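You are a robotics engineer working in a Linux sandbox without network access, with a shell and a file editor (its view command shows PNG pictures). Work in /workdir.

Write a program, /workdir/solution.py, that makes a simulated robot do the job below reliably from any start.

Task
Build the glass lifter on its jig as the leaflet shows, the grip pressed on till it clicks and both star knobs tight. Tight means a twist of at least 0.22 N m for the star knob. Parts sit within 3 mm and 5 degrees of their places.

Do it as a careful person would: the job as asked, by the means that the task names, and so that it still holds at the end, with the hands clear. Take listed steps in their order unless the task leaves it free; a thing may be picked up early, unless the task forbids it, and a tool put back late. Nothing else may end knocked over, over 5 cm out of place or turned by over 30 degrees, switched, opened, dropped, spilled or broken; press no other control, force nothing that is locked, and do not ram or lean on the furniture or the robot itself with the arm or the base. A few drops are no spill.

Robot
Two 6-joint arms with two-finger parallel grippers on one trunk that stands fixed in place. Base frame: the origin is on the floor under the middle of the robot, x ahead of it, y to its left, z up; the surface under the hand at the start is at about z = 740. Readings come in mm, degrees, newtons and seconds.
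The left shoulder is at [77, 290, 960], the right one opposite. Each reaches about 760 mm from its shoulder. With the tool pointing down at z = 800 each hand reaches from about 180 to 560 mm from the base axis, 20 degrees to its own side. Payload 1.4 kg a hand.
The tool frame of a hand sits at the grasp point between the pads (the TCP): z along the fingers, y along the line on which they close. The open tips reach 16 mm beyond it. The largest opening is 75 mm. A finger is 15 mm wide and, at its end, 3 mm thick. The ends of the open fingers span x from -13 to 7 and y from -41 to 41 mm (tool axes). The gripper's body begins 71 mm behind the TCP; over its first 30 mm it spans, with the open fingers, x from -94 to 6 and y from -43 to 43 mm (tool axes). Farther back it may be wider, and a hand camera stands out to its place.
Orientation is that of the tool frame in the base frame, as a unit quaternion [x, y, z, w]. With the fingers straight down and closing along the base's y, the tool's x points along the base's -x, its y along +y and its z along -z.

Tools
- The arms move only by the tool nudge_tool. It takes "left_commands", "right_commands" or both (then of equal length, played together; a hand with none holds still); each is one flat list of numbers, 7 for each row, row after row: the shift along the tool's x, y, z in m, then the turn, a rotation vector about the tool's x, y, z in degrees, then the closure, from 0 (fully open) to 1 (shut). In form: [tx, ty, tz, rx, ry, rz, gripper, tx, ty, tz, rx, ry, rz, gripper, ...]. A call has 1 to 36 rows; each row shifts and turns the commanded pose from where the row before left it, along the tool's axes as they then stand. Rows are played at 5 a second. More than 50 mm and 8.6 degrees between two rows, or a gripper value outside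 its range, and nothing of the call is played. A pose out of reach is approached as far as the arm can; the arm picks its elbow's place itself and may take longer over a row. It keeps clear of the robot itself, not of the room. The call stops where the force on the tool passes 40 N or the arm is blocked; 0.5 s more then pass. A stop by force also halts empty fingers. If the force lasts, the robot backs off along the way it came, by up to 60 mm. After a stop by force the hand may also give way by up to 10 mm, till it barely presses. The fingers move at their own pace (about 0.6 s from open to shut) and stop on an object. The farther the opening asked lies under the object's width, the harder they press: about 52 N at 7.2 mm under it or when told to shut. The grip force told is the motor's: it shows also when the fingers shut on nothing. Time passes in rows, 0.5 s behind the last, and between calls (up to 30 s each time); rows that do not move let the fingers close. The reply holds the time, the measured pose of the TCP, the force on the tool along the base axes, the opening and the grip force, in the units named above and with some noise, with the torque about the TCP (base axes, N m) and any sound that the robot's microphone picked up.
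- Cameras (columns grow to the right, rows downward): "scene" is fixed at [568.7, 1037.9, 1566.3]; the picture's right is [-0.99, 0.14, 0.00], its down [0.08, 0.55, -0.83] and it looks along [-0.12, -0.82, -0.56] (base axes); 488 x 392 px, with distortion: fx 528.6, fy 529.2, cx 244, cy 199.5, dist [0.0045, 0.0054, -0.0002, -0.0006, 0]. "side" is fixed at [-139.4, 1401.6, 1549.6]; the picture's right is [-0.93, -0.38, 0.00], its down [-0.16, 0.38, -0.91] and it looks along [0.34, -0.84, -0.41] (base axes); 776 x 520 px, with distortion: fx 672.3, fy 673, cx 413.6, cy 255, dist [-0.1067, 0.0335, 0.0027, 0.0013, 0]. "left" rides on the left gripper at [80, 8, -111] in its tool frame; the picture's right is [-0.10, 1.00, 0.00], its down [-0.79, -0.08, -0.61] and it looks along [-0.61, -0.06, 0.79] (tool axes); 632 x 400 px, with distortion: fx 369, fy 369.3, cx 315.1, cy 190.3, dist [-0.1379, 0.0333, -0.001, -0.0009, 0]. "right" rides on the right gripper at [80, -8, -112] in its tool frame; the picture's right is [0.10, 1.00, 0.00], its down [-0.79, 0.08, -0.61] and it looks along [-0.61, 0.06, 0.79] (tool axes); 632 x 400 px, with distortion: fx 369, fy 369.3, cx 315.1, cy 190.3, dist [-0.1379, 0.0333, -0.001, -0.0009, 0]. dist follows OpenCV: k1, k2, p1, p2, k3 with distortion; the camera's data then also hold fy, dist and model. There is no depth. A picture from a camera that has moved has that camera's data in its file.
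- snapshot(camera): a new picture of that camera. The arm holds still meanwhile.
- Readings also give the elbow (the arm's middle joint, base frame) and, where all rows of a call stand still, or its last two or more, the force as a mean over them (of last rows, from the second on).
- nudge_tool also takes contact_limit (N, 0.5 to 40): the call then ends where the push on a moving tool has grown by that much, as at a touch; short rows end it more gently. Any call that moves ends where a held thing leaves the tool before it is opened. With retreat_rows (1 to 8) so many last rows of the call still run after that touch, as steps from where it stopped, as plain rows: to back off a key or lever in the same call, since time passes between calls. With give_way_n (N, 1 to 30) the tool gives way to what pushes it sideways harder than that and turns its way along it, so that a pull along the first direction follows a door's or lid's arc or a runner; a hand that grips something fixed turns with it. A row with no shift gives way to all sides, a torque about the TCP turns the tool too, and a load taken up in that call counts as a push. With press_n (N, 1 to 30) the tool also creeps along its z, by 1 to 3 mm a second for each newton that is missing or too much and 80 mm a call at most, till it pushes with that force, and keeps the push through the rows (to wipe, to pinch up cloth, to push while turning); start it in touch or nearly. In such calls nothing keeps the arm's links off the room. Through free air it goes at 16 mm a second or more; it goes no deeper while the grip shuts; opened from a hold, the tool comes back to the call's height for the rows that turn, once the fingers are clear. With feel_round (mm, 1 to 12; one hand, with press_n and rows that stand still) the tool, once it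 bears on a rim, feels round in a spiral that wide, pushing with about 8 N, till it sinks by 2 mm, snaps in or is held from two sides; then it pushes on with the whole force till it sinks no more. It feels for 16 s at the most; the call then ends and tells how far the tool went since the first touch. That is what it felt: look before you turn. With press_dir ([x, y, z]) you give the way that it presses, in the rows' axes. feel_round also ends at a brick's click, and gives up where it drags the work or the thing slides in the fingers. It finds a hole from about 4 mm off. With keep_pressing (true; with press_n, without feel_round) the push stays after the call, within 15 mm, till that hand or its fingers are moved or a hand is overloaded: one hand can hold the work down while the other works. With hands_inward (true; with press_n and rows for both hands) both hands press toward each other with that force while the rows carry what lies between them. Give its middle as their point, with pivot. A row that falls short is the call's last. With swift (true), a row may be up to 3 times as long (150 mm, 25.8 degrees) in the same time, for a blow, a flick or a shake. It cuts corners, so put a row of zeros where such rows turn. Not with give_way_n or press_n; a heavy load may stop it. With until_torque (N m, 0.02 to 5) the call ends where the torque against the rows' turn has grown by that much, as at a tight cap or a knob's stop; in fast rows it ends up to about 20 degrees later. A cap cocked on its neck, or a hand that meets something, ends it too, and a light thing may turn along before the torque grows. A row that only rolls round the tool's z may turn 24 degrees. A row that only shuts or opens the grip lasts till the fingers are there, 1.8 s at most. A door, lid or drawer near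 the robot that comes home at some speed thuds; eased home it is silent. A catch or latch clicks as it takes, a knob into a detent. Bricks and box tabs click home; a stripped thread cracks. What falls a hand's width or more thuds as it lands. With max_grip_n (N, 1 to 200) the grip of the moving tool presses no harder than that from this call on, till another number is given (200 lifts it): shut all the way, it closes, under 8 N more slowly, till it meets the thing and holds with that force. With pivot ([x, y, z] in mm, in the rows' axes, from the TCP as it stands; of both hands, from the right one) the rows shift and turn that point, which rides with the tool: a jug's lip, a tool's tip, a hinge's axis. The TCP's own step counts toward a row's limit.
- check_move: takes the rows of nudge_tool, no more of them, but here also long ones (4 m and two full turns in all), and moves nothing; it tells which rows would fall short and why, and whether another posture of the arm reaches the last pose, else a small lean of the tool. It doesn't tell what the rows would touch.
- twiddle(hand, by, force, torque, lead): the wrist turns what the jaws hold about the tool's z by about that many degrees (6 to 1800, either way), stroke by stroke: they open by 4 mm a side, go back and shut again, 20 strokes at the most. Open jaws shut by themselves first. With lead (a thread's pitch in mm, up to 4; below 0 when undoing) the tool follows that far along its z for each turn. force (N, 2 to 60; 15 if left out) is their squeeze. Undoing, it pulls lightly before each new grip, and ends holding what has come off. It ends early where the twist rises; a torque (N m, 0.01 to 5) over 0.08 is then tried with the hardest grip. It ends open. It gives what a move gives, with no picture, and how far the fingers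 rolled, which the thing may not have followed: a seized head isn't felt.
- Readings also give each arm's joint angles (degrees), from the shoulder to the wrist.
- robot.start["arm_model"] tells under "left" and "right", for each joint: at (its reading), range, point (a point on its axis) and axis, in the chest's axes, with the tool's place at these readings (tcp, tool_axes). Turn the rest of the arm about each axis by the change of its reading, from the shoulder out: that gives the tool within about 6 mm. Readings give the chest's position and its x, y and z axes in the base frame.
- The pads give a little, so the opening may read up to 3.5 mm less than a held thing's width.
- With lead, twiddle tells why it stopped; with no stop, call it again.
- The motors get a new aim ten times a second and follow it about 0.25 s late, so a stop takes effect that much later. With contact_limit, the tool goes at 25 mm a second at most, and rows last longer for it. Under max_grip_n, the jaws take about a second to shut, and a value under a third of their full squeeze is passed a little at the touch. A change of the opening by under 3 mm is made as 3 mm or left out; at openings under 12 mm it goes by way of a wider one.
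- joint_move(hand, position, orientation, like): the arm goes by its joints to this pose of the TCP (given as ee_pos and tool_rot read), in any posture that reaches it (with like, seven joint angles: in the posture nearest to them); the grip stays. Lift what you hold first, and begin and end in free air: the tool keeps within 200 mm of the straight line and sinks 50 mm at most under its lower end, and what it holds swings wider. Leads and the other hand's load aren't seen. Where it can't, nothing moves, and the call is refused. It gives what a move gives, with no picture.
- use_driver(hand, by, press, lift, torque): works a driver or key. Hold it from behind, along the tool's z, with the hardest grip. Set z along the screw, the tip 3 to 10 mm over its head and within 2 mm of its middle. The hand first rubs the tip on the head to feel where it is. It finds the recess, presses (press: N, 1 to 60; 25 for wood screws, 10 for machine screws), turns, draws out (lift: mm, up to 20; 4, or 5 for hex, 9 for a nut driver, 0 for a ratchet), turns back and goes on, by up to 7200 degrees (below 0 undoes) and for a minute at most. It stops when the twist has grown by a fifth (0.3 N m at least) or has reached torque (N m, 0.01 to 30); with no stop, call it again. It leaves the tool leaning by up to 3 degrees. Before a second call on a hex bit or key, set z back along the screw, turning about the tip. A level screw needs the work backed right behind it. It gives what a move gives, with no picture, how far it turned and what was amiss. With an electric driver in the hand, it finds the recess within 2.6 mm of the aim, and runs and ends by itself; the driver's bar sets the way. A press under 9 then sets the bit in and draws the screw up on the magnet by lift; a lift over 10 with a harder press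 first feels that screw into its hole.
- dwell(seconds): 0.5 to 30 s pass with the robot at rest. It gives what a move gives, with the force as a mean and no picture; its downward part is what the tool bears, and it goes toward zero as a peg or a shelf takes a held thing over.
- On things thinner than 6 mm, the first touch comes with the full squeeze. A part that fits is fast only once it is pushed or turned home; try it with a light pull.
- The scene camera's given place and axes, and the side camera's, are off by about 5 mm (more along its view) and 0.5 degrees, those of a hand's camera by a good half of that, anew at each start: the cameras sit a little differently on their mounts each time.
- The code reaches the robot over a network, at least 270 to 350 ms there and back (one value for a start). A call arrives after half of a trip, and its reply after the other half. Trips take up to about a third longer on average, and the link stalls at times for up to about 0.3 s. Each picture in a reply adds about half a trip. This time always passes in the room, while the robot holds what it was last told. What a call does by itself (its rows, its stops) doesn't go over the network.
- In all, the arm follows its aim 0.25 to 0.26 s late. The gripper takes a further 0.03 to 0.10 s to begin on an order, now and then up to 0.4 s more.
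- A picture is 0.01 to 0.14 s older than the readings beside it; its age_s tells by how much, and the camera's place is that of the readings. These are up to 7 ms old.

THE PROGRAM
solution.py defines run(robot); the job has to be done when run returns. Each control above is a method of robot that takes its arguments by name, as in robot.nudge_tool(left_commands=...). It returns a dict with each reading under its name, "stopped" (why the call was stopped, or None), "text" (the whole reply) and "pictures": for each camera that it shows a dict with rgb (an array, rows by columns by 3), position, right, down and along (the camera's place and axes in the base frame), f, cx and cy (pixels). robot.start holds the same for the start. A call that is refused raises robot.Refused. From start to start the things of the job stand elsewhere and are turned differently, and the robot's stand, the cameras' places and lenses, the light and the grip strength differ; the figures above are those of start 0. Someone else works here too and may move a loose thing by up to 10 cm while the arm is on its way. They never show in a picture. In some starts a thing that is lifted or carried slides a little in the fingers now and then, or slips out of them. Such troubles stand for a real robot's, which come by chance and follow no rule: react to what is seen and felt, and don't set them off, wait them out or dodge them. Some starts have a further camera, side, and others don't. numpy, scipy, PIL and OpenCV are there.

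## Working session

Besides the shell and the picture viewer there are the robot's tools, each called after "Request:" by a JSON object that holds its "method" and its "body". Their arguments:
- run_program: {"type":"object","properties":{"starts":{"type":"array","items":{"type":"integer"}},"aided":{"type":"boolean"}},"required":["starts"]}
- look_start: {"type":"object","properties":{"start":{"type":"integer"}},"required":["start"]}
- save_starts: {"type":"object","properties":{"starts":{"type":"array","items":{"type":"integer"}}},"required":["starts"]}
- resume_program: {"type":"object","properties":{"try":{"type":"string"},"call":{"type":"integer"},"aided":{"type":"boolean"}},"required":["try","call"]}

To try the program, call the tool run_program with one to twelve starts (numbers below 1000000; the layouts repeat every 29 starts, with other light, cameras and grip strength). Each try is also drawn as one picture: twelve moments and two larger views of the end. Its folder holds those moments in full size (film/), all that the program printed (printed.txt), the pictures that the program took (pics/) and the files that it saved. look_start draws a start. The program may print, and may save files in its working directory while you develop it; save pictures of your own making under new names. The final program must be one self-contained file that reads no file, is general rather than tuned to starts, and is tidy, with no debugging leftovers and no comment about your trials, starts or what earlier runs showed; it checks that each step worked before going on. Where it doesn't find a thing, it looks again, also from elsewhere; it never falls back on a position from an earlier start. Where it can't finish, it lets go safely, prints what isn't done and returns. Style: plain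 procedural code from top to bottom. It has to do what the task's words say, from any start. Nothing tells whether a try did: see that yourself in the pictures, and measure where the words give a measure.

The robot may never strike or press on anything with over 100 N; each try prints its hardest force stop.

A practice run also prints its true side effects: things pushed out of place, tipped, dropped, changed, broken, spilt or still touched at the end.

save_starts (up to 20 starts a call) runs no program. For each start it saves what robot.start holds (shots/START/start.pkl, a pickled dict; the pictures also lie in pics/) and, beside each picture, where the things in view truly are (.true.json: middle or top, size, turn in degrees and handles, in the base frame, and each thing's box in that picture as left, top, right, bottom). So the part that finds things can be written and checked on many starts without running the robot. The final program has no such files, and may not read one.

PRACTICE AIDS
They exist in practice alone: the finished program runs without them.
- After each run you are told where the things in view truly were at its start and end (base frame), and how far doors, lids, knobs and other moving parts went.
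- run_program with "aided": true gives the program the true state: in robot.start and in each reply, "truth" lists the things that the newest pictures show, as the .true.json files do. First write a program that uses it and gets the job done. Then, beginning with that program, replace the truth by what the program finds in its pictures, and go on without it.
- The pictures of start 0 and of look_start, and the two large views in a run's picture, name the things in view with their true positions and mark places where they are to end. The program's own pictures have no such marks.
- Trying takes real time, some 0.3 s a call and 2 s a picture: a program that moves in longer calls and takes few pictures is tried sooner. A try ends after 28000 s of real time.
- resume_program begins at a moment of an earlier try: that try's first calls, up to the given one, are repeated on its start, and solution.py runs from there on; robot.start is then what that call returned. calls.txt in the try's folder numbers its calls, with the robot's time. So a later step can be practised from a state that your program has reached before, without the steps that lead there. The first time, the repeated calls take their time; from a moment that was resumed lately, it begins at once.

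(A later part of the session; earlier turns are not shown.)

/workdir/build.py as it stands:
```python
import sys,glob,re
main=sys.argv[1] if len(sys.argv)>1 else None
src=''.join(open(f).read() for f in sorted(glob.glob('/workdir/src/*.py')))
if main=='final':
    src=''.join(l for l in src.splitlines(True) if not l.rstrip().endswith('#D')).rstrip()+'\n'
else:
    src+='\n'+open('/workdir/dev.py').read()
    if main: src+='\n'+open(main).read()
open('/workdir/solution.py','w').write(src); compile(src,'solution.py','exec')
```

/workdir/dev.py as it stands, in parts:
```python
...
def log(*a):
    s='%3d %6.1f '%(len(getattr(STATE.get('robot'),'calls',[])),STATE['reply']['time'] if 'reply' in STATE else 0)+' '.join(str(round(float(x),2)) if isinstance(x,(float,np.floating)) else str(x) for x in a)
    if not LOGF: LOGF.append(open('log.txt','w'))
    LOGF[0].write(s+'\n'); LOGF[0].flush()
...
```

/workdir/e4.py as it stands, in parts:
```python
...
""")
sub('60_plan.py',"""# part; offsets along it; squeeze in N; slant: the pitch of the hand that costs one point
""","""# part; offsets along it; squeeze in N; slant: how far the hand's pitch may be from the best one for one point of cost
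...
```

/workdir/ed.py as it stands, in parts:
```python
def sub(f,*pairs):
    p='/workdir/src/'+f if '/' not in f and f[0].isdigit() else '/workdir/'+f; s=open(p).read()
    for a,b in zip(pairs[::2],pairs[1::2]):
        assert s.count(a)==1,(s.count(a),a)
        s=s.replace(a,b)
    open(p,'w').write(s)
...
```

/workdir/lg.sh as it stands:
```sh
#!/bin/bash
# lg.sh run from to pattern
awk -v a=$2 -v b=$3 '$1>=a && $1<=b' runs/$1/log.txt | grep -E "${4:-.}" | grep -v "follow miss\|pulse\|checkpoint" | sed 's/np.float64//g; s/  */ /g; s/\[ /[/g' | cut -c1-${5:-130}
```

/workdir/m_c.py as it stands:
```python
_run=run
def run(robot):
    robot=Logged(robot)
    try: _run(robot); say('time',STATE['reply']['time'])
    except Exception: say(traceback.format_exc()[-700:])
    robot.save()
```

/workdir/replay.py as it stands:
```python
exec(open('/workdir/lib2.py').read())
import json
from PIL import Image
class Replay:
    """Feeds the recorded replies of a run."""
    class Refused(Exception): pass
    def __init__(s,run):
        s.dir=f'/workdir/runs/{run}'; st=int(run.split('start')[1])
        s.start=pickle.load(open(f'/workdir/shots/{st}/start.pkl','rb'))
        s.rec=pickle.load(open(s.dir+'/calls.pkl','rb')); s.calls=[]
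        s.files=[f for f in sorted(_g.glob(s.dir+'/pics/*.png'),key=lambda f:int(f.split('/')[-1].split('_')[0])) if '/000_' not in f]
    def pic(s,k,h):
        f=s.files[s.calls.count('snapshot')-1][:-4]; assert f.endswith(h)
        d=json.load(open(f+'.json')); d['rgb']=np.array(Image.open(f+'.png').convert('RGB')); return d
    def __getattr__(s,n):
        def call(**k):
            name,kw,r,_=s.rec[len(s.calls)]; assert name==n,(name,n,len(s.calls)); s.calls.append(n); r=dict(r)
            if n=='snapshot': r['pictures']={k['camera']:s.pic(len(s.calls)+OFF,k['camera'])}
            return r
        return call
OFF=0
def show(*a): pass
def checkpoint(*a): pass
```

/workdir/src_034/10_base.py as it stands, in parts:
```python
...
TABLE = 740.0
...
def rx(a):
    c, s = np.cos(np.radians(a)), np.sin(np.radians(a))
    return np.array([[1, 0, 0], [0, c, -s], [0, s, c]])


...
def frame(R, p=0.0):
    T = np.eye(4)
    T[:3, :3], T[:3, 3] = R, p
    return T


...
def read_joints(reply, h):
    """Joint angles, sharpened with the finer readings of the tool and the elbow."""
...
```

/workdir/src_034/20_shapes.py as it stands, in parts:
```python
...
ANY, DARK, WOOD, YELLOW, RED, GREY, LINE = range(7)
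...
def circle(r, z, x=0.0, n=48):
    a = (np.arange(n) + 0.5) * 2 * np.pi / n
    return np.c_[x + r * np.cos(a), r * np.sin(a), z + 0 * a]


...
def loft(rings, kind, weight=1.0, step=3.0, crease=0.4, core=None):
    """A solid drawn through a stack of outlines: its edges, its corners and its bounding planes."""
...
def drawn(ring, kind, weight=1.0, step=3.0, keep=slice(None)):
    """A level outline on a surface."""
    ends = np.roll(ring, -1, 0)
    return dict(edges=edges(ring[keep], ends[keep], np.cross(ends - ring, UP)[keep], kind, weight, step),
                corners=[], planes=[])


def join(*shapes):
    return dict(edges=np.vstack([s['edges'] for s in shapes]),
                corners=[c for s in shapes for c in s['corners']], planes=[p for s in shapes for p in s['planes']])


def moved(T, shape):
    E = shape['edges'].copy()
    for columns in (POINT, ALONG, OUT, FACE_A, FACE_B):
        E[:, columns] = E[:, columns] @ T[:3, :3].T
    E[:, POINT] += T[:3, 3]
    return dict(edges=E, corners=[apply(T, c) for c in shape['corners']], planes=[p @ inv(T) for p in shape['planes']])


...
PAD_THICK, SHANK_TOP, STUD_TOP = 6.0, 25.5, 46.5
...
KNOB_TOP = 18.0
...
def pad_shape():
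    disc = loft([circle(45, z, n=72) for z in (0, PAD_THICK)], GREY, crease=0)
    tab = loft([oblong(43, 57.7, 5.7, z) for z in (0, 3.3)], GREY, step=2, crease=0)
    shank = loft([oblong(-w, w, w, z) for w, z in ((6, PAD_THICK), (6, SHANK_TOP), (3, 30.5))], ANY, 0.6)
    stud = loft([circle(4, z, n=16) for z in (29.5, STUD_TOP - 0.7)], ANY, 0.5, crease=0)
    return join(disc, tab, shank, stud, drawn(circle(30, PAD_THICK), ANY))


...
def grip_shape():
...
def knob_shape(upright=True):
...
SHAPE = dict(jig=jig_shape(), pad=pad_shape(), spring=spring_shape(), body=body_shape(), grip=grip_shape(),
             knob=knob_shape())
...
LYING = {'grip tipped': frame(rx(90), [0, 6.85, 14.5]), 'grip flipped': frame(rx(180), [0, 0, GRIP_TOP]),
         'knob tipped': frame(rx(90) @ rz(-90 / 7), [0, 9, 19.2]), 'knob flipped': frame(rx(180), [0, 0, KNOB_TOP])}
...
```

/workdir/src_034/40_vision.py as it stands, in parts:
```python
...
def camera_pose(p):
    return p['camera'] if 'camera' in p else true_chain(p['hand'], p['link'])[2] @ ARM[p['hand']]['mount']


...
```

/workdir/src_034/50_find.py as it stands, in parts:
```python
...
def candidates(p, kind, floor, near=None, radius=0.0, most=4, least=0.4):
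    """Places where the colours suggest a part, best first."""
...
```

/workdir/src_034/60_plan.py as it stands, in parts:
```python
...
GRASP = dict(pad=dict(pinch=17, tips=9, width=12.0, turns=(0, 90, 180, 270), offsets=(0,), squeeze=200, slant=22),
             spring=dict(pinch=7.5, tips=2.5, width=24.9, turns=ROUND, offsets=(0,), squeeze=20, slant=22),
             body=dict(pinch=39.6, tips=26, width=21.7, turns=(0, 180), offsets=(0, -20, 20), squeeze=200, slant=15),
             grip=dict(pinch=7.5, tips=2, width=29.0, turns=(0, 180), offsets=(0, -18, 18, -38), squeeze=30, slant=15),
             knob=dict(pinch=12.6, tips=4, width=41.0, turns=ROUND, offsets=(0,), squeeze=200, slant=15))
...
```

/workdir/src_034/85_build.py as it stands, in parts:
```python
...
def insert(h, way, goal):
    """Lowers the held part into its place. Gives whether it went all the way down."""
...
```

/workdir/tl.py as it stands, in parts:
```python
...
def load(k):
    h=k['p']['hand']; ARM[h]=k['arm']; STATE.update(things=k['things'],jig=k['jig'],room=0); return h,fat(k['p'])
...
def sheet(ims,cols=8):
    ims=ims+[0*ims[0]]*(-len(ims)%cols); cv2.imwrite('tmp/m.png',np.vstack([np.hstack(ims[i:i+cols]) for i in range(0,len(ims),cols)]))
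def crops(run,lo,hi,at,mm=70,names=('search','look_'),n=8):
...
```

```bash
cd /workdir && cat src/20_shapes.py; ls runs/034_start26 | tr '\n' ' ' | cut -c1-2500; echo; ./lg.sh 034_start26 0 400 "" 150 | tail -60
```

```text
# ------------------------------------------------------------------ shapes of the parts

ANY, DARK, WOOD, YELLOW, RED, GREY, LINE = range(7)
TINT = np.array([[0, 0, 0], [0.33, 0.34, 0.33], [-0.7, -0.3, 0], [-0.3, -0.45, 0.75], [-0.45, 0.55, 0.35],
                 [-1.3, 0.1, 1.0], [0.5, 0.4, 0.1]])
GREY_ON_WOOD = np.array([0.77, 0.07, -1.14])
POINT, ALONG, OUT, FACE_A, FACE_B = (slice(k, k + 3) for k in range(0, 15, 3))
KIND, WEIGHT, CREASE = 15, 16, 17


def edges(A, B, out, kind, weight=1.0, step=3.0, face_a=UP, face_b=UP, crease=-1.0):
    """Samples segments into rows; the columns are named above. A crease below 0 means a drawn line."""
    A, B = np.atleast_2d(A).astype(float), np.atleast_2d(B).astype(float)
    n = np.maximum(1, np.round(np.linalg.norm(B - A, axis=1) / step)).astype(int)
    i = np.repeat(np.arange(len(A)), n)
    s = (np.arange(len(i)) - np.repeat(np.cumsum(n) - n, n) + 0.5) / n[i]
    vectors = [unit(np.broadcast_to(v, A.shape)[i]) for v in (B - A, out, face_a, face_b)]
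    numbers = [np.broadcast_to(v, len(A))[i] for v in (kind, weight, crease)]
    return np.column_stack([A[i] + s[:, None] * (B - A)[i], *vectors, *numbers])


def circle(r, z, x=0.0, n=48):
    a = (np.arange(n) + 0.5) * 2 * np.pi / n
    return np.c_[x + r * np.cos(a), r * np.sin(a), z + 0 * a]


def oblong(x0, x1, w, z):
    return np.array([[x1, w, z], [x0, w, z], [x0, -w, z], [x1, -w, z]], float)


def loft(rings, kind, weight=1.0, step=3.0, crease=0.4, core=None):
    """A solid drawn through a stack of outlines: its edges, its corners and its bounding planes."""
    R = np.array(rings, float)
    N = np.roll(R, -1, 1)
    cap = unit(np.cross(R[0] - R[0].mean(0), N[0] - R[0].mean(0)).sum(0))
    turn = np.sign(cap @ (R[-1] - R[0]).mean(0))
    faces = turn * unit(np.cross(N[1:] - R[:-1], R[1:] - N[:-1]))
    caps = np.tile(turn * cap, (1, R.shape[1], 1))
    bands = np.concatenate([-caps, faces, caps])
    pairs = (R, R[:-1]), (N, R[1:]), (bands[:-1], faces), (bands[1:], np.roll(faces, 1, 1))
    A, B, face_a, face_b = (np.vstack([a.reshape(-1, 3), b.reshape(-1, 3)]) for a, b in pairs)
    sharp = crease * ((face_a * face_b).sum(1) < 0.8)
    hull = ConvexHull(np.vstack(rings if core is None else core))
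    return dict(edges=edges(A, B, face_a + face_b, kind, weight, step, face_a, face_b, sharp),
                corners=[R.reshape(-1, 3)], planes=[np.unique(hull.equations.round(5), axis=0)])


def drawn(ring, kind, weight=1.0, step=3.0, keep=slice(None)):
    """A level outline on a surface."""
    ends = np.roll(ring, -1, 0)
    return dict(edges=edges(ring[keep], ends[keep], np.cross(ends - ring, UP)[keep], kind, weight, step),
                corners=[], planes=[])


def join(*shapes):
    return dict(edges=np.vstack([s['edges'] for s in shapes]),
                corners=[c for s in shapes for c in s['corners']], planes=[p for s in shapes for p in s['planes']])


def moved(T, shape):
    E = shape['edges'].copy()
    for columns in (POINT, ALONG, OUT, FACE_A, FACE_B):
        E[:, columns] = E[:, columns] @ T[:3, :3].T
    E[:, POINT] += T[:3, 3]
    return dict(edges=E, corners=[apply(T, c) for c in shape['corners']], planes=[p @ inv(T) for p in shape['planes']])


def both_ends(shape):
    return join(shape, moved(frame(rz(180)), shape))


SEAT = 120.0
PAD_THICK, SHANK_TOP, STUD_TOP = 6.0, 25.5, 46.5
SPRING_TOP = 13.6
BOSS_TOP, BAR_TOP, SHOULDER_TOP = 26.0, 46.8, 52.0
GRIP_TOP = 13.7
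KNOB_TOP = 18.0


def jig_shape():
    board = loft([oblong(-194.6, 194.6, 59.7, z) for z in (-11.5, 0)], WOOD, step=5, crease=1)
    board['edges'][board['edges'][:, 2] < -1, WEIGHT] = 0.2
    angle = np.abs(np.arange(72) * 5 - 175)
    ring = drawn(circle(45.5, 0, SEAT, 72), LINE, step=4, keep=(angle < 158) & (np.abs(angle - 55) > 9))
    return join(board, both_ends(join(ring, drawn(oblong(167, 179, 4, 0), DARK, step=2, keep=[3]))))


def pad_shape():
    disc = loft([circle(45, z, n=72) for z in (0, PAD_THICK)], GREY, crease=0)
    tab = loft([oblong(43, 57.7, 5.7, z) for z in (0, 3.3)], GREY, step=2, crease=0)
    shank = loft([oblong(-w, w, w, z) for w, z in ((6, PAD_THICK), (6, SHANK_TOP), (3, 30.5))], ANY, 0.6)
    stud = loft([circle(4, z, n=16) for z in (29.5, STUD_TOP - 0.7)], ANY, 0.5, crease=0)
    return join(disc, tab, shank, stud, drawn(circle(30, PAD_THICK), ANY))


def spring_shape():
    rings = [circle(r, z, n=40) for r, z in ((11.45, 0), (12.45, 1.2), (12.45, SPRING_TOP - 1.2), (11.45, SPRING_TOP))]
    return join(loft(rings, GREY, step=1.5, crease=0), drawn(circle(10.4, SPRING_TOP - 0.3, n=40), ANY, 0.8))


def body_shape():
    cup = loft([circle(r, z, SEAT, 72) for r, z in ((46, 0), (46, 4), (30, 15.9), (15.5, 22))], YELLOW, step=4)
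    cup['edges'][cup['edges'][:, 2] < 0.1, KIND:CREASE] = ANY, 0.3
    boss = loft([circle(16.1, z, SEAT, 32) for z in (20, BOSS_TOP)], YELLOW)
    hole = drawn(oblong(SEAT - 6.33, SEAT + 6.33, 6.33, BOSS_TOP), DARK, 1.5, 2)
    side = (49.9, SHOULDER_TOP), (61.1, SHOULDER_TOP), (94.6, 16.4), (75.6, 4.2), (49.9, 32.2)
    ramp = loft([[(x, y, z) for x, z in side] for y in (-13.5, 13.5)], YELLOW)
    half = [(9.95, 32.5), (10.85, 33.4), (10.85, BAR_TOP - 0.9), (9.95, BAR_TOP)]
    section = half + [(-y, z) for y, z in half[::-1]]
    bar = loft([[(x, y, z) for y, z in section] for x in (-51, 51)], YELLOW, step=4, crease=0)
    return join(both_ends(join(cup, boss, hole, ramp)), bar)


def grip_shape():
    def drawn_out(section):
        return loft([[(x, y, z) for y, z in section] for x in (-49.3, 49.3)], GREY, step=2.5, crease=0)

    half = [(0, 8.4), (11.2, 8.4), (11.2, 0), (14.5, 0), (14.5, GRIP_TOP - 1.2), (13.3, GRIP_TOP)]
    back = drawn_out([(14.5, 8.4), *half[4:], *((-y, z) for y, z in half[:3:-1]), (-14.5, 8.4)])
    wall = drawn_out([(11.2, 10), *half[2:4], (14.5, 10)])
    return dict(join(back, both_ends(wall)), edges=drawn_out(half[1:] + [(-y, z) for y, z in half[:0:-1]])['edges'])


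def knob_shape(upright=True):
    r = 19.7 + 1.15 * np.cos(7 * (np.arange(56) + 0.5) * 2 * np.pi / 56)
    rings = [circle(r, 7.3, n=56), circle(r, KNOB_TOP - 1.3, n=56), circle(r - 1.3, KNOB_TOP, n=56)]
    rings = rings if upright else [circle(r - 1.3, 6, n=56), *rings]
    star = loft(rings, RED, crease=0.6 * upright, core=[circle(18.5, 7.3), circle(18.5, KNOB_TOP)])
    E = star['edges']
    E[(E[:, 2] < 8) & upright, KIND:CREASE] = ANY, 0.5
    star['edges'] = E[np.abs(E[:, ALONG][:, 2]) < 0.1]
    hub = loft([circle(10, z, n=24) for z in (0, rings[0][0, 2])], ANY, 0.3 if upright else 1.0, crease=0)
    holes = [drawn(circle(4.0, z, n=20), DARK) for z in ((KNOB_TOP,) if upright else (0, KNOB_TOP))]
    return join(star, hub, *holes)


SHAPE = dict(jig=jig_shape(), pad=pad_shape(), spring=spring_shape(), body=body_shape(), grip=grip_shape(),
             knob=knob_shape())
PINS = both_ends(join(*(drawn(circle(2.1, 6, n=10) + [SEAT, 0, 0] + 50 * rz(a)[:, 0], GREY) for a in (12.4, 125, -125, -12.4))))
# a part that has fallen over counts as a kind of its own; these are the poses of the upright parts in them
LYING = {'grip tipped': frame(rx(90), [0, 6.85, 14.5]), 'grip flipped': frame(rx(180), [0, 0, GRIP_TOP]),
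         'knob tipped': frame(rx(90) @ rz(-90 / 7), [0, 9, 19.2]), 'knob flipped': frame(rx(180), [0, 0, KNOB_TOP])}
SHAPE.update({kind: moved(T, knob_shape(False) if 'knob' in kind else SHAPE[kind.split()[0]]) for kind, T in LYING.items()})
SYMMETRY = {'jig': 180.0, 'pad': 360.0, 'spring': 0.0, 'body': 180.0, 'grip': 180.0, 'knob': 360 / 7,
            'grip tipped': 360.0, 'grip flipped': 180.0, 'knob tipped': 360.0, 'knob flipped': 360 / 7}
TOP = {kind: max(corners[:, 2].max() for corners in shape['corners']) for kind, shape in SHAPE.items()}


def family(kind):
    return kind.split()[0]


def load_points(kind):
    return np.vstack([corners[::max(1, len(corners) // 40)] for corners in SHAPE[kind]['corners']])


def finger_edges(h, width):
    """The outline of the fingers in their own camera, in the tool frame."""
    w, s, found = width / 2, SIDE[h], []
    for f in (1, -1):
        found.append(edges([7.36, f * (w + 1.41), 14], [7.73, f * (w + 6.02), -12.4], [0, f, 0], DARK))
        found.append(edges([7.78, f * (w + 7.24), -16.4], [8.1, f * (w + 20.01), -47.3], [0, f, 0], DARK))
        if w > 30:
            found.append(edges([-13.65, f * w, 8], [-39.46, f * w, -32], [0, -f, 0], DARK))
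            found.append(edges([5, f * w, 15.8], [-3, f * w, 15.8], [0, -f, 0], DARK, step=1.5))
    if w > 30:
        found.append(edges([6.14, s * (w - 12), -63.03], [6.14, s * (w - 28), -63.03], UP, DARK, step=2))
        found.append(edges([6.14, s * (w - 35.4), -65], [6.14, s * (w - 35.4), -70], [0, -s, 0], DARK, step=1))
        found.append(edges([-2, -s * 2, -69.23], [-2, -s * 18, -69.23], UP, DARK, step=2))
    return dict(edges=np.vstack(found), corners=[], planes=[], always=True)


def hand_pieces(h, width):
    """Convex pieces of the gripper, in the tool frame."""
    w = width / 2
    levels = (16, -9, 1.5), (-14, -28, 6.5), (-51, -53, 23), (-68, -80, 24)
    pieces = [[(x, f * (w + y), z) for z, back, thick in pair for x in (8, back) for y in (0, thick)]
              for f in (1, -1) for pair in zip(levels, levels[1:])]
    pieces.append([(x, SIDE[h] * (w + y), z) for x in (7, -15) for y in (-36, 22) for z in (-62, -72)])
    pieces.append([(x, y, z) for x in (7, -94) for y in (-43, 43) for z in (-69, -100)])
    return [np.array(piece, float) for piece in pieces]


def crossings(shape, X, eye):
    """For each point, as seen from the eye: is a solid in front of it, and is one behind it?"""
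    front, back = np.zeros(len(X), bool), np.zeros(len(X), bool)
    for planes in shape['planes']:
        rate = (X - eye) @ planes[:, :3].T
        t = -(planes[:, :3] @ eye + planes[:, 3] + 0.35) / np.where(rate == 0, 1e-12, rate)
        enter = np.where(rate < 0, t, 0).max(1)
        hit = enter < np.where(rate >= 0, t, 9).min(1)
        front |= hit & (enter < 1)
        back |= hit & (enter >= 1)
    return front, back


def outline(shape, eye):
    """The edges of a shape that show from the eye."""
    E = shape['edges']
    if shape.get('always'):
        return E
    view = unit(eye - E[:, POINT])
    a, b, end_on = ((view * E[:, columns]).sum(1) for columns in (FACE_A, FACE_B, ALONG))
    shown = ((a * b < 0) | ((np.minimum(a, b) > 0.15) & (E[:, CREASE] != 0))) & (np.abs(end_on) < 0.95)
    E, rim = E[shown], (a * b < 0)[shown]
    front, back = crossings(shape, E[:, POINT], eye)
    inner = (E[:, CREASE] >= 0) & (back | ~rim)
    E[inner, KIND] = ANY
    E[inner, WEIGHT] *= np.where(rim, 0.4, E[:, CREASE])[inner]
    return E[~front]


calls.pkl calls.txt cp_gather.pkl cp_slip42.pkl cp_survey.pkl film film.png kept.pkl log.txt pics printed.txt solution.py v032_look_pad.jpg v034_look_pad.jpg v040_held.jpg v043_slip.jpg v047_search.jpg v049_search.jpg v051_search.jpg v053_search.jpg v055_search.jpg v058_search.jpg v060_search.jpg v063_search.jpg v065_search.jpg v068_search.jpg v071_search.jpg v073_search.jpg 

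 17 50.0 left mount [-1.31 0.38 3.07 -0.17 0.4 0.2 ] [1. 1. 1. 1. 1. 1. 1.]
 30 87.3 right mount [3. -0.68 0.58 -0.32 -0.3 0.28] [0.97 1. 1. 1. 1. 1. 0.99]
 30 87.3 jig left [505.4 -87.61 758.81] 0.98 294 0.78
 30 87.3 jig right [504.53 -83.69 749.52] 0.98 324 0.85
 30 87.3 jig left [514.45 -84.35 765.42] 0.98 200 0.51
 30 87.3 jig left [508.91 -84.49 761.31] 0.97 273 0.77
 30 87.3 jig left [504.56 -87. 758.09] 0.99 382 0.97
 30 87.3 jig left [509.23 -86.14 761.84] 0.97 237 0.61
 30 87.3 jig right [203.32 -604.05 765.4 ] 0.2 62 0.94
 30 87.3 jig right [504.75 -86.55 744.05] 0.97 227 0.59
 30 87.3 jig right [505.84 -86.16 749.39] 0.95 273 0.8
 30 87.3 jig right [504.24 -83.4 750. ] 1.0 361 0.89
 30 87.3 jig right [505.05 -83.46 748.36] 0.97 300 0.77
 30 87.3 stock pad [(array([438., -419.]), (5.1)), (array([466., 389.]), np.float32(5.0))]
 30 87.3 stock spring [(array([637., 36.]), (8.0)), (array([352., -338.]), np.float32(1.6))]
 30 87.3 stock body [(array([350., -141.]), (3.7))]
 30 87.3 stock grip [(array([564., -336.]), (8.2))]
 30 87.3 stock knob [(array([545., 177.]), (5.7)), (array([705., -332.]), np.float32(3.0))]
 30 87.3 plan pad -1 0.15 right 0.0 False
 30 87.3 right route 1 9.0
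 32 120.9 right look pad [0.76 -0.7 1.7 0.18 -0.34 -0.14] 0.99 175
 34 124.8 right look pad [-0.14 1.15 2.56 0.38 -0.32 -0.14] 0.96 174
 38 135.2 right closed 11.5 error [0.01 -0.01 0.12 -0.29 -0.33 0.75] after [0.01 -0. 0.12 -0.29 -0.33 0.75]
 40 138.0 right held pad 11.5 [-0.45 0.19 -0.3 0.16 0.16 0.35] 0.97 125
 40 138.0 right best turn 0.14
 40 138.0 right route 1 0.09
 41 138.0 reply nudge_tool ['stopped in row 20 (right hand): the held thing left the tool; the commanded pose is now the measured one']
 41 143.5 right stopped: stopped in row 20 (right hand): the held thing left the tool; the commanded pose is now the measured one
 42 144.6 ## slipped pad 0.0 [432.76 -417.44 787.99] [495.86 -200.96 814.49]
 45 150.0 right route 1 9.0
 47 155.6 right route 1 9.0
 49 160.3 right route 1 9.0
 51 164.8 right route 1 9.0
 53 182.8 right route 1 9.0
 55 200.2 right route 1 9.0
 56 204.7 left route 1 9.0
 58 209.8 left route 1 9.0
 60 217.4 left route 1 9.0
 61 222.9 right route 1 9.0
 63 227.2 right route 1 9.0
 65 237.2 right route 1 9.0
 66 244.6 left route 1 9.0
 68 250.3 left route 1 9.0
 69 257.3 right route 1 9.0
 71 261.5 right route 1 9.0
 73 269.0 right route 1 9.0
 74 276.3 ## time 276.3
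```

```bash
cd /workdir && python build.py m_c.py && rm -f tmp/m.png && cat > t70.py <<'E'
exec(open('tl.py').read())
ims=crops('034_start26',43,74,(494,-273,770),90,('search','slip'),12)
ims=[cv2.resize(i,(300,300)) for i in ims]
sheet(ims,4)
E
python t70.py; cat runs/034_start26/printed.txt | tail -30
```

```text
slipped pad 0.0 [ 432.76 -417.44  787.99] [ 495.86 -200.96  814.49]
Not finished: a pad cannot be found. Not mounted: pad, pad, spring, spring, body, grip, knob, knob.
time 276.3
```

View /workdir/tmp/m.png

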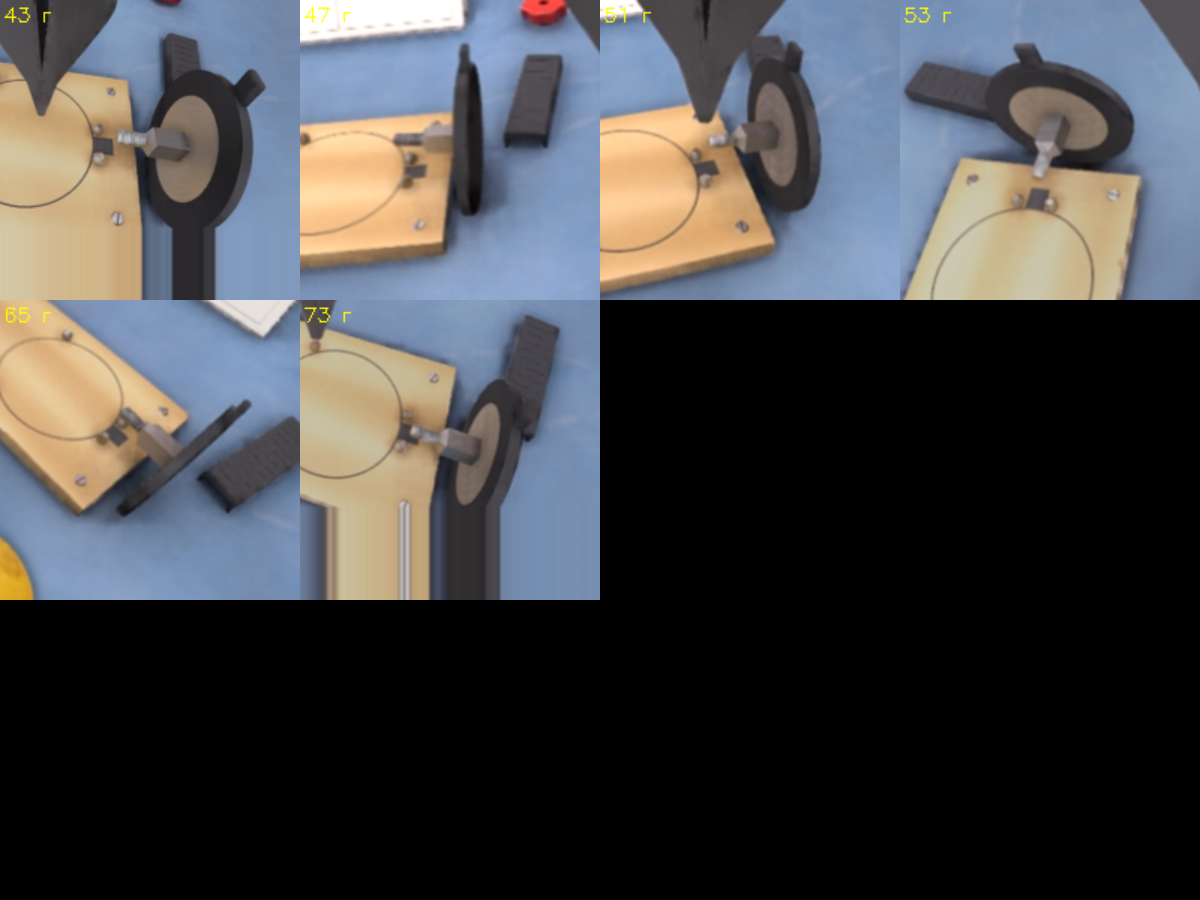

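```bash
cd /workdir && grep -h "knob placed" runs/03[4]_*/log.txt runs/02[6-8]_*/log.txt | sed 's/  */ /g; s/\[ /[/g' | awk '{print}' | cut -d' ' -f5- | python -c "
import sys,re,numpy as np
R=[]
for l in sys.stdin:
    v=[float(x) for x in re.findall(r'-?\d+\.?\d*',l)]
    if len(v)>=8: R.append(v[-8:])
R=np.array(R); print(len(R)); np.set_printoptions(precision=1,suppress=True)
print(np.percentile(R,[0,5,50,95,100],axis=0))
print(R[(np.hypot(R[:,0],R[:,1])>3)|(np.abs(R[:,2])>2)|(np.hypot(R[:,3],R[:,4])>4)|(R[:,6]<.6)])
"
cat > t71.py <<'E'
exec(open('tl.py').read())
import os
for run in sorted(glob.glob('runs/034_*')):
    C=pickle.load(open(run+'/calls.pkl','rb'))
    L=open(run+'/log.txt').read().split('\n')
    out=[];kind=None;n=0;q=[]
    for l in L:
        w=l.split()
        if len(w)>4 and w[2]=='plan': kind=w[3];n=0;pl=w[5:8]
        if len(w)>4 and w[3]=='pressed':
            h=w[2]; r=C[int(w[0])-1][2]; n+=1; q=read_joints(r,h)
        if len(w)>4 and w[3]=='placed':
            out.append(f"{kind[:2]}{h[0]}:{q[2]:.0f}/{float(pl[2]):.0f}x{n}")
    print(run[9:],' '.join(out))
E
python t71.py
```

```text
66
[[ -2.5  -1.9  -1.3  -0.9  -1.3 -25.3   0.3  13. ]
 [ -1.6  -1.   -0.5  -0.8  -0.8 -23.8   0.8 108. ]
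 [ -0.4  -0.2   0.5   0.    0.   -2.    0.8 118.5]
 [  0.3   1.    1.3   0.6   0.8  19.6   0.9 125. ]
 [  0.7   1.6   2.9   1.2   1.2  25.5   0.9 133. ]]
[[ -2.5  -1.5   2.9   1.2  -0.9  19.1   0.9 118. ]
 [ -0.6  -1.9   1.    0.4   0.3 -14.7   0.3  13. ]]
start149 pal:-16/0x2 par:-18/0x1 spr:7/16x1 spl:9/23x1 bor:-28/8x1 grr:-34/8x1 knl:-25/0x2 knr:-21/0x2
start156 par:-18/8x1 pal:-28/16x1 spl:-26/16x1 spr:22/35x1 bor:-38/8x1 grr:-32/16x1 knr:-29/0x2 knl:-14/23x2
start161 par:-14/0x1 pal:-39/8x1 spr:-27/0x1 spl:-39/0x1 bor:-28/8x1 grr:-14/23x1 knl:-10/23x2 knr:-27/0x2
start20 pal:-41/16x1 par:-27/0x1 spl:-39/16x1 spr:-30/0x1 bor:-33/8x1 grr:-32/8x1 knl:-34/16x2 knr:1/16x4
start21 pal:-22/8x1 par:-6/0x1 spr:-8/0x1 spl:-31/0x1 bor:-18/0x1 grr:-18/0x1 knr:-8/0x2 knl:-32/0x2
start22 par:-21/8x1 pal:-34/8x1 spr:-9/16x1 spl:19/40x1 bor:-38/16x1 grr:-21/29x1 knr:-29/0x2 knl:-32/0x2
start23 par:-13/0x1 pal:-41/23x1 spr:-29/0x1 spl:-31/23x1 bor:-32/0x1 grr:-24/8x1 knl:-30/23x9 knr:-25/0x2
start24 par:-10/0x1 pal:-43/8x2 spl:-27/16x1 spr:21/23x1 bor:-24/0x1 grr:-24/0x2 knr:-13/0x2 knl:-10/23x7
start25 par:-27/0x1 pal:-41/16x1 spl:-45/16x1 spr:12/23x1 bor:-31/0x1 grr:-17/0x1 knr:-28/0x2 knl:-55/16x2
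start26 
start27 pal:-17/0x1 par:-23/0x1 spr:-25/0x1 spl:-20/0x1 bol:-31/8x1 grr:-32/16x1 knl:-6/8x2 knr:-24/0x2
start28 par:-7/0x1 pal:10/0x1 spl:4/0x1 spr:-8/0x1 bol:-17/0x1 grr:-28/8x1 grl:-18/0x1 knl:2/0x2 knr:-10/0x2
```

```bash
cd /workdir && for r in 23 24; do a=$(grep "plan knob 1" runs/034_start$r/log.txt | tail -1 | awk '{print $1}'); ./lg.sh 034_start$r $a $((a+130)) "plan|held|gauge|pressed|placed|closed|bring 0" 140 | head -50; echo; done
```

```text
313 826.3 plan knob 1 2.67 left 23.0 False
321 849.1 left closed 39.8 error [0.21 0.75 -0.53 -0.04 -0.07 0.13] after [0.22 0.77 -0.53 -0.05 -0.07 0.13]
323 852.0 left held knob 39.8 [-1.04 -0.14 0.27 0.33 -0.24 0.57] 0.98 105
325 857.8 left held knob 39.7 [1.05 0.17 2.86 0.41 -0.44 1.34] 0.97 106
325 857.8 left bring 0 [-0.23 -2.15 -16.91 0.13 0.85 0.68]
328 863.8 left held knob 39.7 [0.01 -0.04 -0.01 -0. -0.02 -0. ] 0.98 109
334 871.9 left held knob 39.7 [0. -0.01 -0. -0. 0.01 0. ] 0.99 110
341 881.4 left held knob 39.7 [0.01 0.02 -0. 0. -0.02 -0. ] 0.98 109
343 883.7 left held knob 39.7 [-0. -0.01 -0. -0. 0.01 -0.01] 0.97 108
345 889.5 left pressed [1.18 -0.84 -6.62 0.11 -0.01 -0.05] [1.5, -0.4, 4.3]
345 889.5 left gauge 1.12 [-0.58 -0.54 -0.61]
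348 894.4 left held knob 39.7 [-0.01 0.02 -0. 0. -0. -0. ] 0.97 107
348 894.4 left bring 0 [-0.18 -3.03 -14.22 -0.7 0.3 -0.21]
351 900.2 left held knob 39.7 [0.02 -0.01 -0.01 0.01 -0.02 -0.01] 0.97 107
353 902.6 left held knob 39.7 [-0. 0. 0.01 0. 0.02 0. ] 0.97 108
356 906.4 left held knob 39.7 [0. -0. -0.01 -0. 0. -0. ] 0.98 109
358 911.8 left pressed [0.96 -0.78 -4.21 -0.13 -0.16 -0.03] [0.6, 0.7, 3.4]
361 916.9 left held knob 39.7 [-0.01 0.01 0. 0. 0.01 0.01] 0.97 108
361 916.9 left bring 0 [-0.29 -3.52 -13.3 -0.74 0.29 -0.19]
364 922.7 left held knob 39.7 [0. -0.01 -0. 0. -0.01 0. ] 0.98 109
368 927.9 left held knob 39.7 [0.01 -0. 0. 0. -0.01 -0. ] 0.97 107
370 933.7 left pressed [0.88 -1.93 -4.58 -0.5 -0.23 -0. ] [0.5, 0.1, 1.9]
373 938.8 left held knob 39.7 [-0.01 0.01 0. -0. 0.01 0.01] 0.97 107
373 938.8 left bring 0 [0.46 -1.03 -17.69 -0.25 0.36 -0.06]
376 944.6 left held knob 39.7 [0. -0.01 0. -0. -0. 0. ] 0.97 108
378 947.0 left held knob 39.7 [-0.01 -0. 0.01 0. 0.01 0. ] 0.99 110
380 952.9 left pressed [1.06 -1.77 -4.37 -0.37 0.06 0.18] [0.2, 0.3, 1.9]
383 958.1 left held knob 39.7 [-0. 0.02 0. 0. 0. 0. ] 0.97 107
383 958.1 left bring 0 [-0.73 -3. -17.6 -0.62 0.81 -0.29]
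386 963.9 left held knob 39.7 [-0. -0.01 0. 0. 0. 0. ] 0.96 106
388 966.3 left held knob 39.7 [-0. 0.01 0. -0. -0.01 0.01] 0.99 110
390 971.9 left pressed [1.33 -1.28 -4.38 -0.16 -0.18 -0.03] [1.4, -0.6, 3.4]
393 977.2 left held knob 39.7 [0. -0. 0. -0. -0.02 0.01] 0.96 106
393 977.2 left bring 0 [-0.53 -1.22 -18.75 -0. 0.63 -0.05]
396 982.9 left held knob 39.7 [-0. 0.01 0. 0.01 0.01 -0.01] 0.97 108
399 986.7 left held knob 39.7 [-0. 0.01 0. 0. -0. 0. ] 0.97 108
401 992.7 left pressed [1.8 -1.6 -4.68 -0.2 -0.12 -0.16] [0.6, -1.5, 1.5]
404 998.0 left held knob 39.7 [-0.01 -0.01 0. -0. 0. 0. ] 0.97 107
404 998.0 left bring 0 [-0.25 -0.93 -18.64 -0.11 0.8 -0.34]
407 1004.0 left held knob 39.7 [-0.01 -0. -0. 0. 0.01 -0. ] 0.97 108
409 1006.4 left held knob 39.7 [0. -0. 0. 0. -0. -0.] 0.97 108
411 1012.4 left pressed [1.06 -1.14 -4.2 -0.29 -0.1 0.16] [1.2, -0.8, 0.9]
414 1017.7 left held knob 39.7 [-0. 0.01 0. -0. -0. 0. ] 0.96 106
414 1017.7 left bring 0 [-0.13 -0.87 -19.52 -0.29 0.68 -0.04]
417 1023.6 left held knob 39.7 [0. 0. -0. 0. -0. 0.] 0.99 110
421 1028.8 left held knob 39.7 [0. -0. 0. 0. -0. 0.] 0.98 108
423 1034.7 left pressed [1.3 -1.07 -4.72 -0.4 -0.33 0.07] [1.8, -1.1, 2.1]
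426 1040.0 left held knob 39.7 [-0. 0. 0.01 -0. -0. 0. ] 0.97 108
426 1040.0 left bring 0 [0.33 -3.39 -16.1 -0.41 0.39 -0.15]
429 1046.2 left held knob 39.7 [0.02 -0.01 -0.01 0. -0.02 -0. ] 0.98 109

398 1073.5 plan knob 1 2.78 left 23.0 False
410 1104.8 left closed 39.6 error [1.04 -0. -0.42 0.14 0.01 -0.42] after [1.07 -0.01 -0.42 0.13 -0.02 -0.42]
412 1107.7 left held knob 39.6 [-1.27 0.07 3.04 0.23 -0.1 0.26] 0.94 101
414 1112.9 left held knob 39.6 [-0.02 0. 0.02 0. 0.03 0. ] 0.94 100
414 1112.9 left bring 0 [4.82 -2.11 -12.97 -0.48 0.54 -0.46]
417 1119.3 left held knob 39.6 [-0.01 0. 0.01 0. 0.01 0. ] 0.95 102
423 1128.1 left held knob 39.6 [0.01 -0.03 0. 0. 0.01 -0. ] 0.95 101
426 1132.3 left held knob 39.6 [0. -0. -0. 0. 0. 0.] 0.97 104
428 1138.9 left pressed [-0.33 -2.1 -7.09 -0.2 -0.52 -0.57] [-0.9, -0.2, 1.9]
428 1138.9 left gauge 1.59 [-0.59 -0.52 -0.62]
431 1144.2 left held knob 39.6 [-0.03 0.01 0.01 0. 0.02 0.01] 0.97 104
431 1144.2 left bring 0 [3.59 -2.22 -18.09 -0.29 0.92 -0.63]
434 1150.7 left held knob 39.6 [0.01 -0.01 -0. -0. -0.02 0. ] 0.95 102
439 1158.0 left held knob 39.6 [-0. 0. 0. 0. 0.01 -0.01] 0.97 105
441 1164.3 left pressed [0.77 -1.77 -5.19 -0.4 -0.26 -0.16] [-0.6, 0.5, 1.8]
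444 1169.4 left held knob 39.6 [-0.02 0.01 0.01 -0. 0.02 0.01] 0.96 103
444 1169.4 left bring 0 [2.69 -2.55 -18. -0.35 0.84 -0.75]
447 1175.5 left held knob 39.6 [0.01 -0.01 -0.01 0. -0.03 0. ] 0.97 104
450 1179.6 left held knob 39.6 [-0.01 0.01 0. 0. 0.02 0. ] 0.97 104
452 1186.0 left pressed [2.19 -2. -5.32 -0.43 -0.29 -0.02] [-0.1, -0.2, 1.6]
455 1191.3 left held knob 39.6 [-0.02 0.01 0.01 -0. 0.02 0.01] 0.97 104
455 1191.3 left bring 0 [2.35 -0.57 -19.5 -0.13 0.91 -0.37]
458 1197.3 left held knob 39.6 [0.02 -0.02 -0. 0. -0.02 -0. ] 0.98 105
460 1200.0 left held knob 39.6 [-0.01 0. 0. -0. 0.04 -0. ] 0.97 105
462 1206.5 left pressed [0.65 -1.71 -4.88 -0.09 -0.05 -0.09] [-0.3, 0.2, 1.9]
465 1211.5 left held knob 39.6 [-0.02 0.02 0.01 -0. 0.01 0.01] 0.97 104
465 1211.5 left bring 0 [1.76 -1.64 -20.17 -0.03 1.12 -0.9 ]
468 1217.5 left held knob 39.6 [0.03 -0.03 -0. 0. -0.04 -0. ] 0.98 105
473 1224.5 left held knob 39.6 [-0.02 0.01 0.01 0. 0.04 -0. ] 0.97 105
475 1230.8 left pressed [0.94 -2.49 -4.62 -0.25 0.07 -0.29] [0.5, -0.2, 2.1]
478 1236.4 left held knob 39.6 [-0.02 0.02 0.01 0. 0.01 0.01] 0.98 106
478 1236.4 left bring 0 [1.43 -3.14 -20.46 -0.09 1.01 -0.73]
481 1242.6 left held knob 39.6 [0.02 -0.02 -0. 0.01 -0.02 -0. ] 0.97 104
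483 1245.3 left held knob 39.6 [-0.01 0. 0. 0. 0.02 -0. ] 0.97 105
485 1251.6 left pressed [1.39 -2.15 -5.09 -0.52 0.06 -0.19] [0.1, 0.6, 1.0]
488 1256.8 left held knob 39.6 [-0.02 0.02 0.01 -0. 0.02 0.01] 0.97 105
488 1256.8 left bring 0 [2.76 -1.31 -18.22 -0.07 1.03 -0.62]
491 1263.5 left held knob 39.6 [0.02 -0.03 -0.01 -0. -0.04 -0. ] 0.98 105
495 1268.9 left held knob 39.6 [-0.01 0. 0.01 0. 0.03 -0. ] 0.97 104
500 1276.1 left held knob 39.6 [0.02 -0. -0. 0. -0.02 -0.01] 0.96 103
502 1281.9 left pressed [0.27 0.94 3.23 0.37 0.25 -0.1 ] [-0.5, -0.3, 1.8]
505 1287.5 knob placed [-1.8 1. 1.2 0. -0.7 -17.1] 0.88 111
```

```bash
cd /workdir && a=$(grep "plan knob 1" runs/034_start25/log.txt | head -1 | awk '{print $1}'); ./lg.sh 034_start25 $a $((a+75)) "plan|look|held|gauge|pressed|placed|closed|bring 0|best|stopped" 150 | head -40; grep -h "best turn" runs/034_*/log.txt | awk '{print $NF}' | sort -n | tail -12 | tr '\n' ' '
```

```text
379 1010.9 plan knob 1 2.57 left 16.0 False
382 1024.6 left look knob [1.39 1.51 -0.44 0.06 0.06 -0.12] 0.87 113
384 1028.2 left look knob [3.13 2.39 -1.05 0.09 0.09 0.17] 0.92 122
391 1041.8 left closed 40.5 error [1.47 -0.01 0.62 0.73 0.05 -0.01] after [-0.3 0.12 0.46 0.71 -0.23 0. ]
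393 1044.6 left held knob 40.5 [-2.06 -0.24 1.61 0.1 -0.69 -0.17] 0.91 102
393 1044.6 left best turn 0.62
395 1049.4 left held knob 40.5 [-0. -0.02 0.03 0.03 0.12 0. ] 0.94 105
395 1049.4 left bring 0 [7.73 -7.07 -15.5 -0.69 -0.68 0.04]
398 1056.4 left held knob 40.5 [-0.01 0. 0. 0.02 0.07 0.02] 0.94 104
401 1060.3 left held knob 40.5 [-0.01 -0.01 0. 0.03 0.06 0.01] 0.95 104
403 1066.8 left pressed [1.35 -0.62 -5.16 0.2 -0.33 0.03] [0.4, 0.5, 2.8]
403 1066.8 left gauge -0.34 [-0.44 -0.59 -0.68]
404 1069.7 left best turn 0.8
406 1071.8 left held knob 40.5 [-0.01 0.02 0.01 0.03 0.04 0.02] 0.94 103
406 1071.8 left bring 0 [1.36 -2.34 -15.14 0.43 0.84 0.15]
409 1078.9 left held knob 40.5 [0.03 0.01 -0.01 0.03 -0.01 0.01] 0.94 103
416 1088.8 left held knob 40.5 [-0.01 -0. -0.01 0.03 0.02 0. ] 0.93 102
423 1099.5 left held knob 40.5 [-0.01 0.01 0. 0.03 0.02 0. ] 0.93 102
430 1109.2 left held knob 40.5 [1.02 0.01 -0.72 -0.03 -2.53 0.05] 0.94 104
436 1122.0 left pressed [-0.77 -0.82 2.4 0.01 -0.2 -0.01] [0.8, -1.8, 1.7]
438 1123.9 reply nudge_tool ['stops so far: 1', 'stopped in row 15 (left hand): the arm was blocked; the commanded pose is now the measured one']
438 1127.6 left stopped: stopped in row 15 (left hand): the arm was blocked; the commanded pose is now the measured one
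440 1128.6 knob placed [-0.6 -1.9 1. 0.4 0.3 -14.7] 0.26 13
440 1128.6 plan knob 1 2.56 right 16.0 False
443 1143.8 right look knob [-4.29 -1.53 2.87 -0.2 -0.3 -24.74] 0.83 104
445 1147.7 right look knob [-5.18 0.12 2.78 0.25 0.13 -25. ] 0.88 112
452 1161.2 right closed 40.1 error [-0.93 -0.07 -0.72 -0.35 -0.08 0.37] after [-0.92 -0.07 -0.7 -0.35 -0.08 0.37]
454 1165.3 right held knob 39.8 [1.39 1.56 -0.16 0.34 -5.63 1.03] 0.86 82
454 1165.3 right best turn inf
1.21 1.22 1.43 1.68 1.74 1.89 1.97 2.46 2.55 2.57 20.5 20.65 
```

```bash
cd /workdir && cat > t72.py <<'E'
exec(open('tl.py').read())
for run in sorted(glob.glob('runs/03[0-4]_*')+glob.glob('runs/02[6-9]_*')):
    try: C=pickle.load(open(run+'/calls.pkl','rb'))
    except Exception: continue
    out=[]
    for i,(n,k,r,a) in enumerate(C):
        if n!='nudge_tool': continue
        h='left' if 'left_commands' in k else 'right'
        q3=r[h+'_joint angles'][3]-90
        nxt=C[i+1][3][h] if i+1<len(C) else None
        if nxt is not None and (q3<-56 or nxt[2]<-57): out.append(f"{i+1}{h[0]}:{q3:.0f}/{nxt[2]:.0f}{'S' if r['stopped'] else ''}")
    if out: print(run[5:],' '.join(out[:14]))
E
python t72.py
```

```text
026_start58 129r:-58/-55 130r:-60/-58 131r:-60/-59 132r:-62/-60 133r:-64/-61 134r:-70/-63 135r:-68/-63 136r:-74/-69S 139r:-75/-74 140r:-74/-74 143r:-58/-59 145r:-58/-57 167r:-56/-57
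026_start72 170r:-63/-62 171r:-64/-62 172r:-62/-63 173r:-64/-63 174r:-63/-63 175r:-64/-63 176r:-63/-63 177r:-69/-66 752r:-58/-54
026_start76 1059l:-55/-57 1060l:-55/-57 1061l:-55/-57 1062l:-58/-57 1063l:-60/-60 1064l:-64/-63 1065l:-71/-69
026_start77 198r:-60/-59 730r:-58/-56
027_start102 64l:-61/-58 65l:-56/-54 67l:-59/-56 68l:-59/-58 71l:-62/-58 75l:-65/-59 76l:-59/-57 78l:-63/-61 79l:-58/-57 81l:-61/-57 82l:-62/-59 83l:-66/-61 84l:-71/-64 85l:-75/-70
027_start103 55r:-57/-56 57r:-56/-55
027_start106 353r:-55/-58 354r:-55/-58 356r:-56/-58 382r:-59/-62
027_start87 158r:-56/-58 159r:-56/-58 160r:-56/-57 161r:-57/-58 162r:-56/-58 163r:-56/-58 164r:-56/-58 165r:-57/-59
027_start97 54l:-60/-62 55l:-58/-59 57l:-58/-59 58l:-58/-60 59l:-57/-59 60l:-57/-58 61l:-56/-58 62l:-56/-57 75l:-57/-57 76l:-60/-61
028_start123 219r:-59/-59 221r:-64/-64 596l:-56/-53
028_start127 102l:-57/-57
028_start130 104l:-68/-68 147l:-59/-58 156l:-69/-64 410l:-58/-57
028_start133 293r:-59/-58 294r:-57/-57 296r:-58/-56 298r:-59/-60 299r:-59/-59 300r:-59/-58 301r:-59/-58 302r:-58/-58 303r:-58/-58 304r:-58/-58 305r:-58/-58 306r:-58/-60 337r:-58/-59
028_start134 172l:-64/-65 183l:-59/-62
028_start135 271r:-62/-61 367r:-61/-60 368r:-60/-61 369r:-60/-60 370r:-60/-60 371r:-60/-60 372r:-59/-59 373r:-58/-59 374r:-61/-61
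030_start132 10r:-58/-58 11r:-62/-61 12r:-61/-62 13r:-61/-61 14r:-61/-61 15r:-62/-61
034_start161 33r:-57/-60 34r:-62/-63 35r:-62/-62 36r:-62/-62 239r:-56/-58 240r:-55/-58 243r:-57/-60
034_start20 393l:-57/-62 578l:-55/-60
034_start22 174r:-57/-57
034_start23 101l:-56/-55 742r:-66/-67
034_start24 101l:-56/-55 104l:-57/-56 106l:-59/-58 107l:-56/-58 112l:-57/-57 113l:-61/-61 117l:-63/-63
034_start25 85l:-56/-54 438l:-57/-70S 453r:-57/-55 456r:-70/-67
```

```bash
cd /workdir && cat > e6.py <<'E'
import sys; sys.path.insert(0,'/workdir')
from ed import *
sub('20_shapes.py','''def pad_shape():
    disc''','''def pad_shape(upright=True):
    """A pad. Of one that has fallen over, only what is round about its axis is drawn."""
    disc''')
sub('20_shapes.py','''    return join(disc, tab, shank, stud, drawn(circle(30, PAD_THICK), ANY))''',
'''    rest = (tab, shank) if upright else (loft([circle(7, z, n=16) for z in (PAD_THICK, SHANK_TOP)], ANY, 0.4, crease=0),)
    return join(disc, *rest, stud, drawn(circle(30, PAD_THICK), ANY))''')
sub('20_shapes.py','''frame(rx(180), [0, 0, KNOB_TOP])}
SHAPE.update({kind: moved(T, knob_shape(False) if 'knob' in kind else SHAPE[kind.split()[0]]) for kind, T in LYING.items()})''',
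'''frame(rx(180), [0, 0, KNOB_TOP]),
         'pad tipped': frame(rx(90), [0, 3, 45])}
FALLEN = dict(grip=grip_shape(), knob=knob_shape(False), pad=pad_shape(False))
SHAPE.update({kind: moved(T, FALLEN[kind.split()[0]]) for kind, T in LYING.items()})''')
sub('20_shapes.py',"""'knob flipped': 360 / 7}""","""'knob flipped': 360 / 7, 'pad tipped': 360.0}""")
sub('60_plan.py',"""              'grip flipped':""","""              'pad tipped': dict(GRASP['pad'], pinch=78, tips=67, width=6.0, turns=(0, 180)),
              'grip flipped':""")
E
python e6.py && python build.py m_c.py && cat > t73.py <<'E'
exec(open('tl.py').read())
K=pickle.load(open('runs/034_start26/kept.pkl','rb')); ims=[]
for k in K:
    if k['name'] in('search','slip'):
        h,p=load(k); th=[t for t in k['things'] if t['kind']=='pad' and 'bound for' in t][0]; eye=camera_pose(p)[:3,3]
        c=candidates(p,'pad',TABLE,None,0,3,0.0); print(k['call'],[(T[:2,3].round(),round(float(s),2)) for T,s in c])
E
python t73.py
```

```text
43 [(array([ 546., -340.]), 0.47), (array([764.,  66.]), 0.36), (array([718.,   8.]), 0.18)]
47 [(array([ 718., -220.]), 0.72), (array([ 710., -146.]), 0.3), (array([ 594., -426.]), 0.17)]
49 [(array([ 726., -190.]), 0.59), (array([718., -50.]), 0.33), (array([680.,  36.]), 0.19)]
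51 [(array([ 514., -310.]), 0.42), (array([ 594., -318.]), 0.27), (array([756.,  56.]), 0.27)]
53 [(array([ 500., -316.]), 0.74), (array([ 572., -336.]), 0.3), (array([ 222., -232.]), 0.27)]
55 [(array([720., -16.]), 0.24), (array([580., -16.]), 0.2), (array([524.,  50.]), 0.14)]
58 [(array([466., 394.]), 1.35), (array([210., 288.]), 0.38), (array([214., 158.]), 0.28)]
60 [(array([218., 306.]), 0.29), (array([708., 124.]), 0.25), (array([426., 374.]), 0.18)]
63 [(array([ 592., -308.]), 0.3), (array([ 160., -430.]), 0.26), (array([ 226., -396.]), 0.23)]
65 [(array([720., -86.]), 0.41), (array([ 730., -222.]), 0.35), (array([ 218., -184.]), 0.28)]
68 [(array([468., 390.]), 0.75), (array([218., 478.]), 0.47), (array([536., 260.]), 0.14)]
71 [(array([ 216., -494.]), 0.42), (array([ 154., -536.]), 0.28), (array([ 400., -700.]), 0.19)]
73 [(array([ 740., -230.]), 0.71), (array([ 886., -238.]), 0.48), (array([724., 156.]), 0.47)]
```

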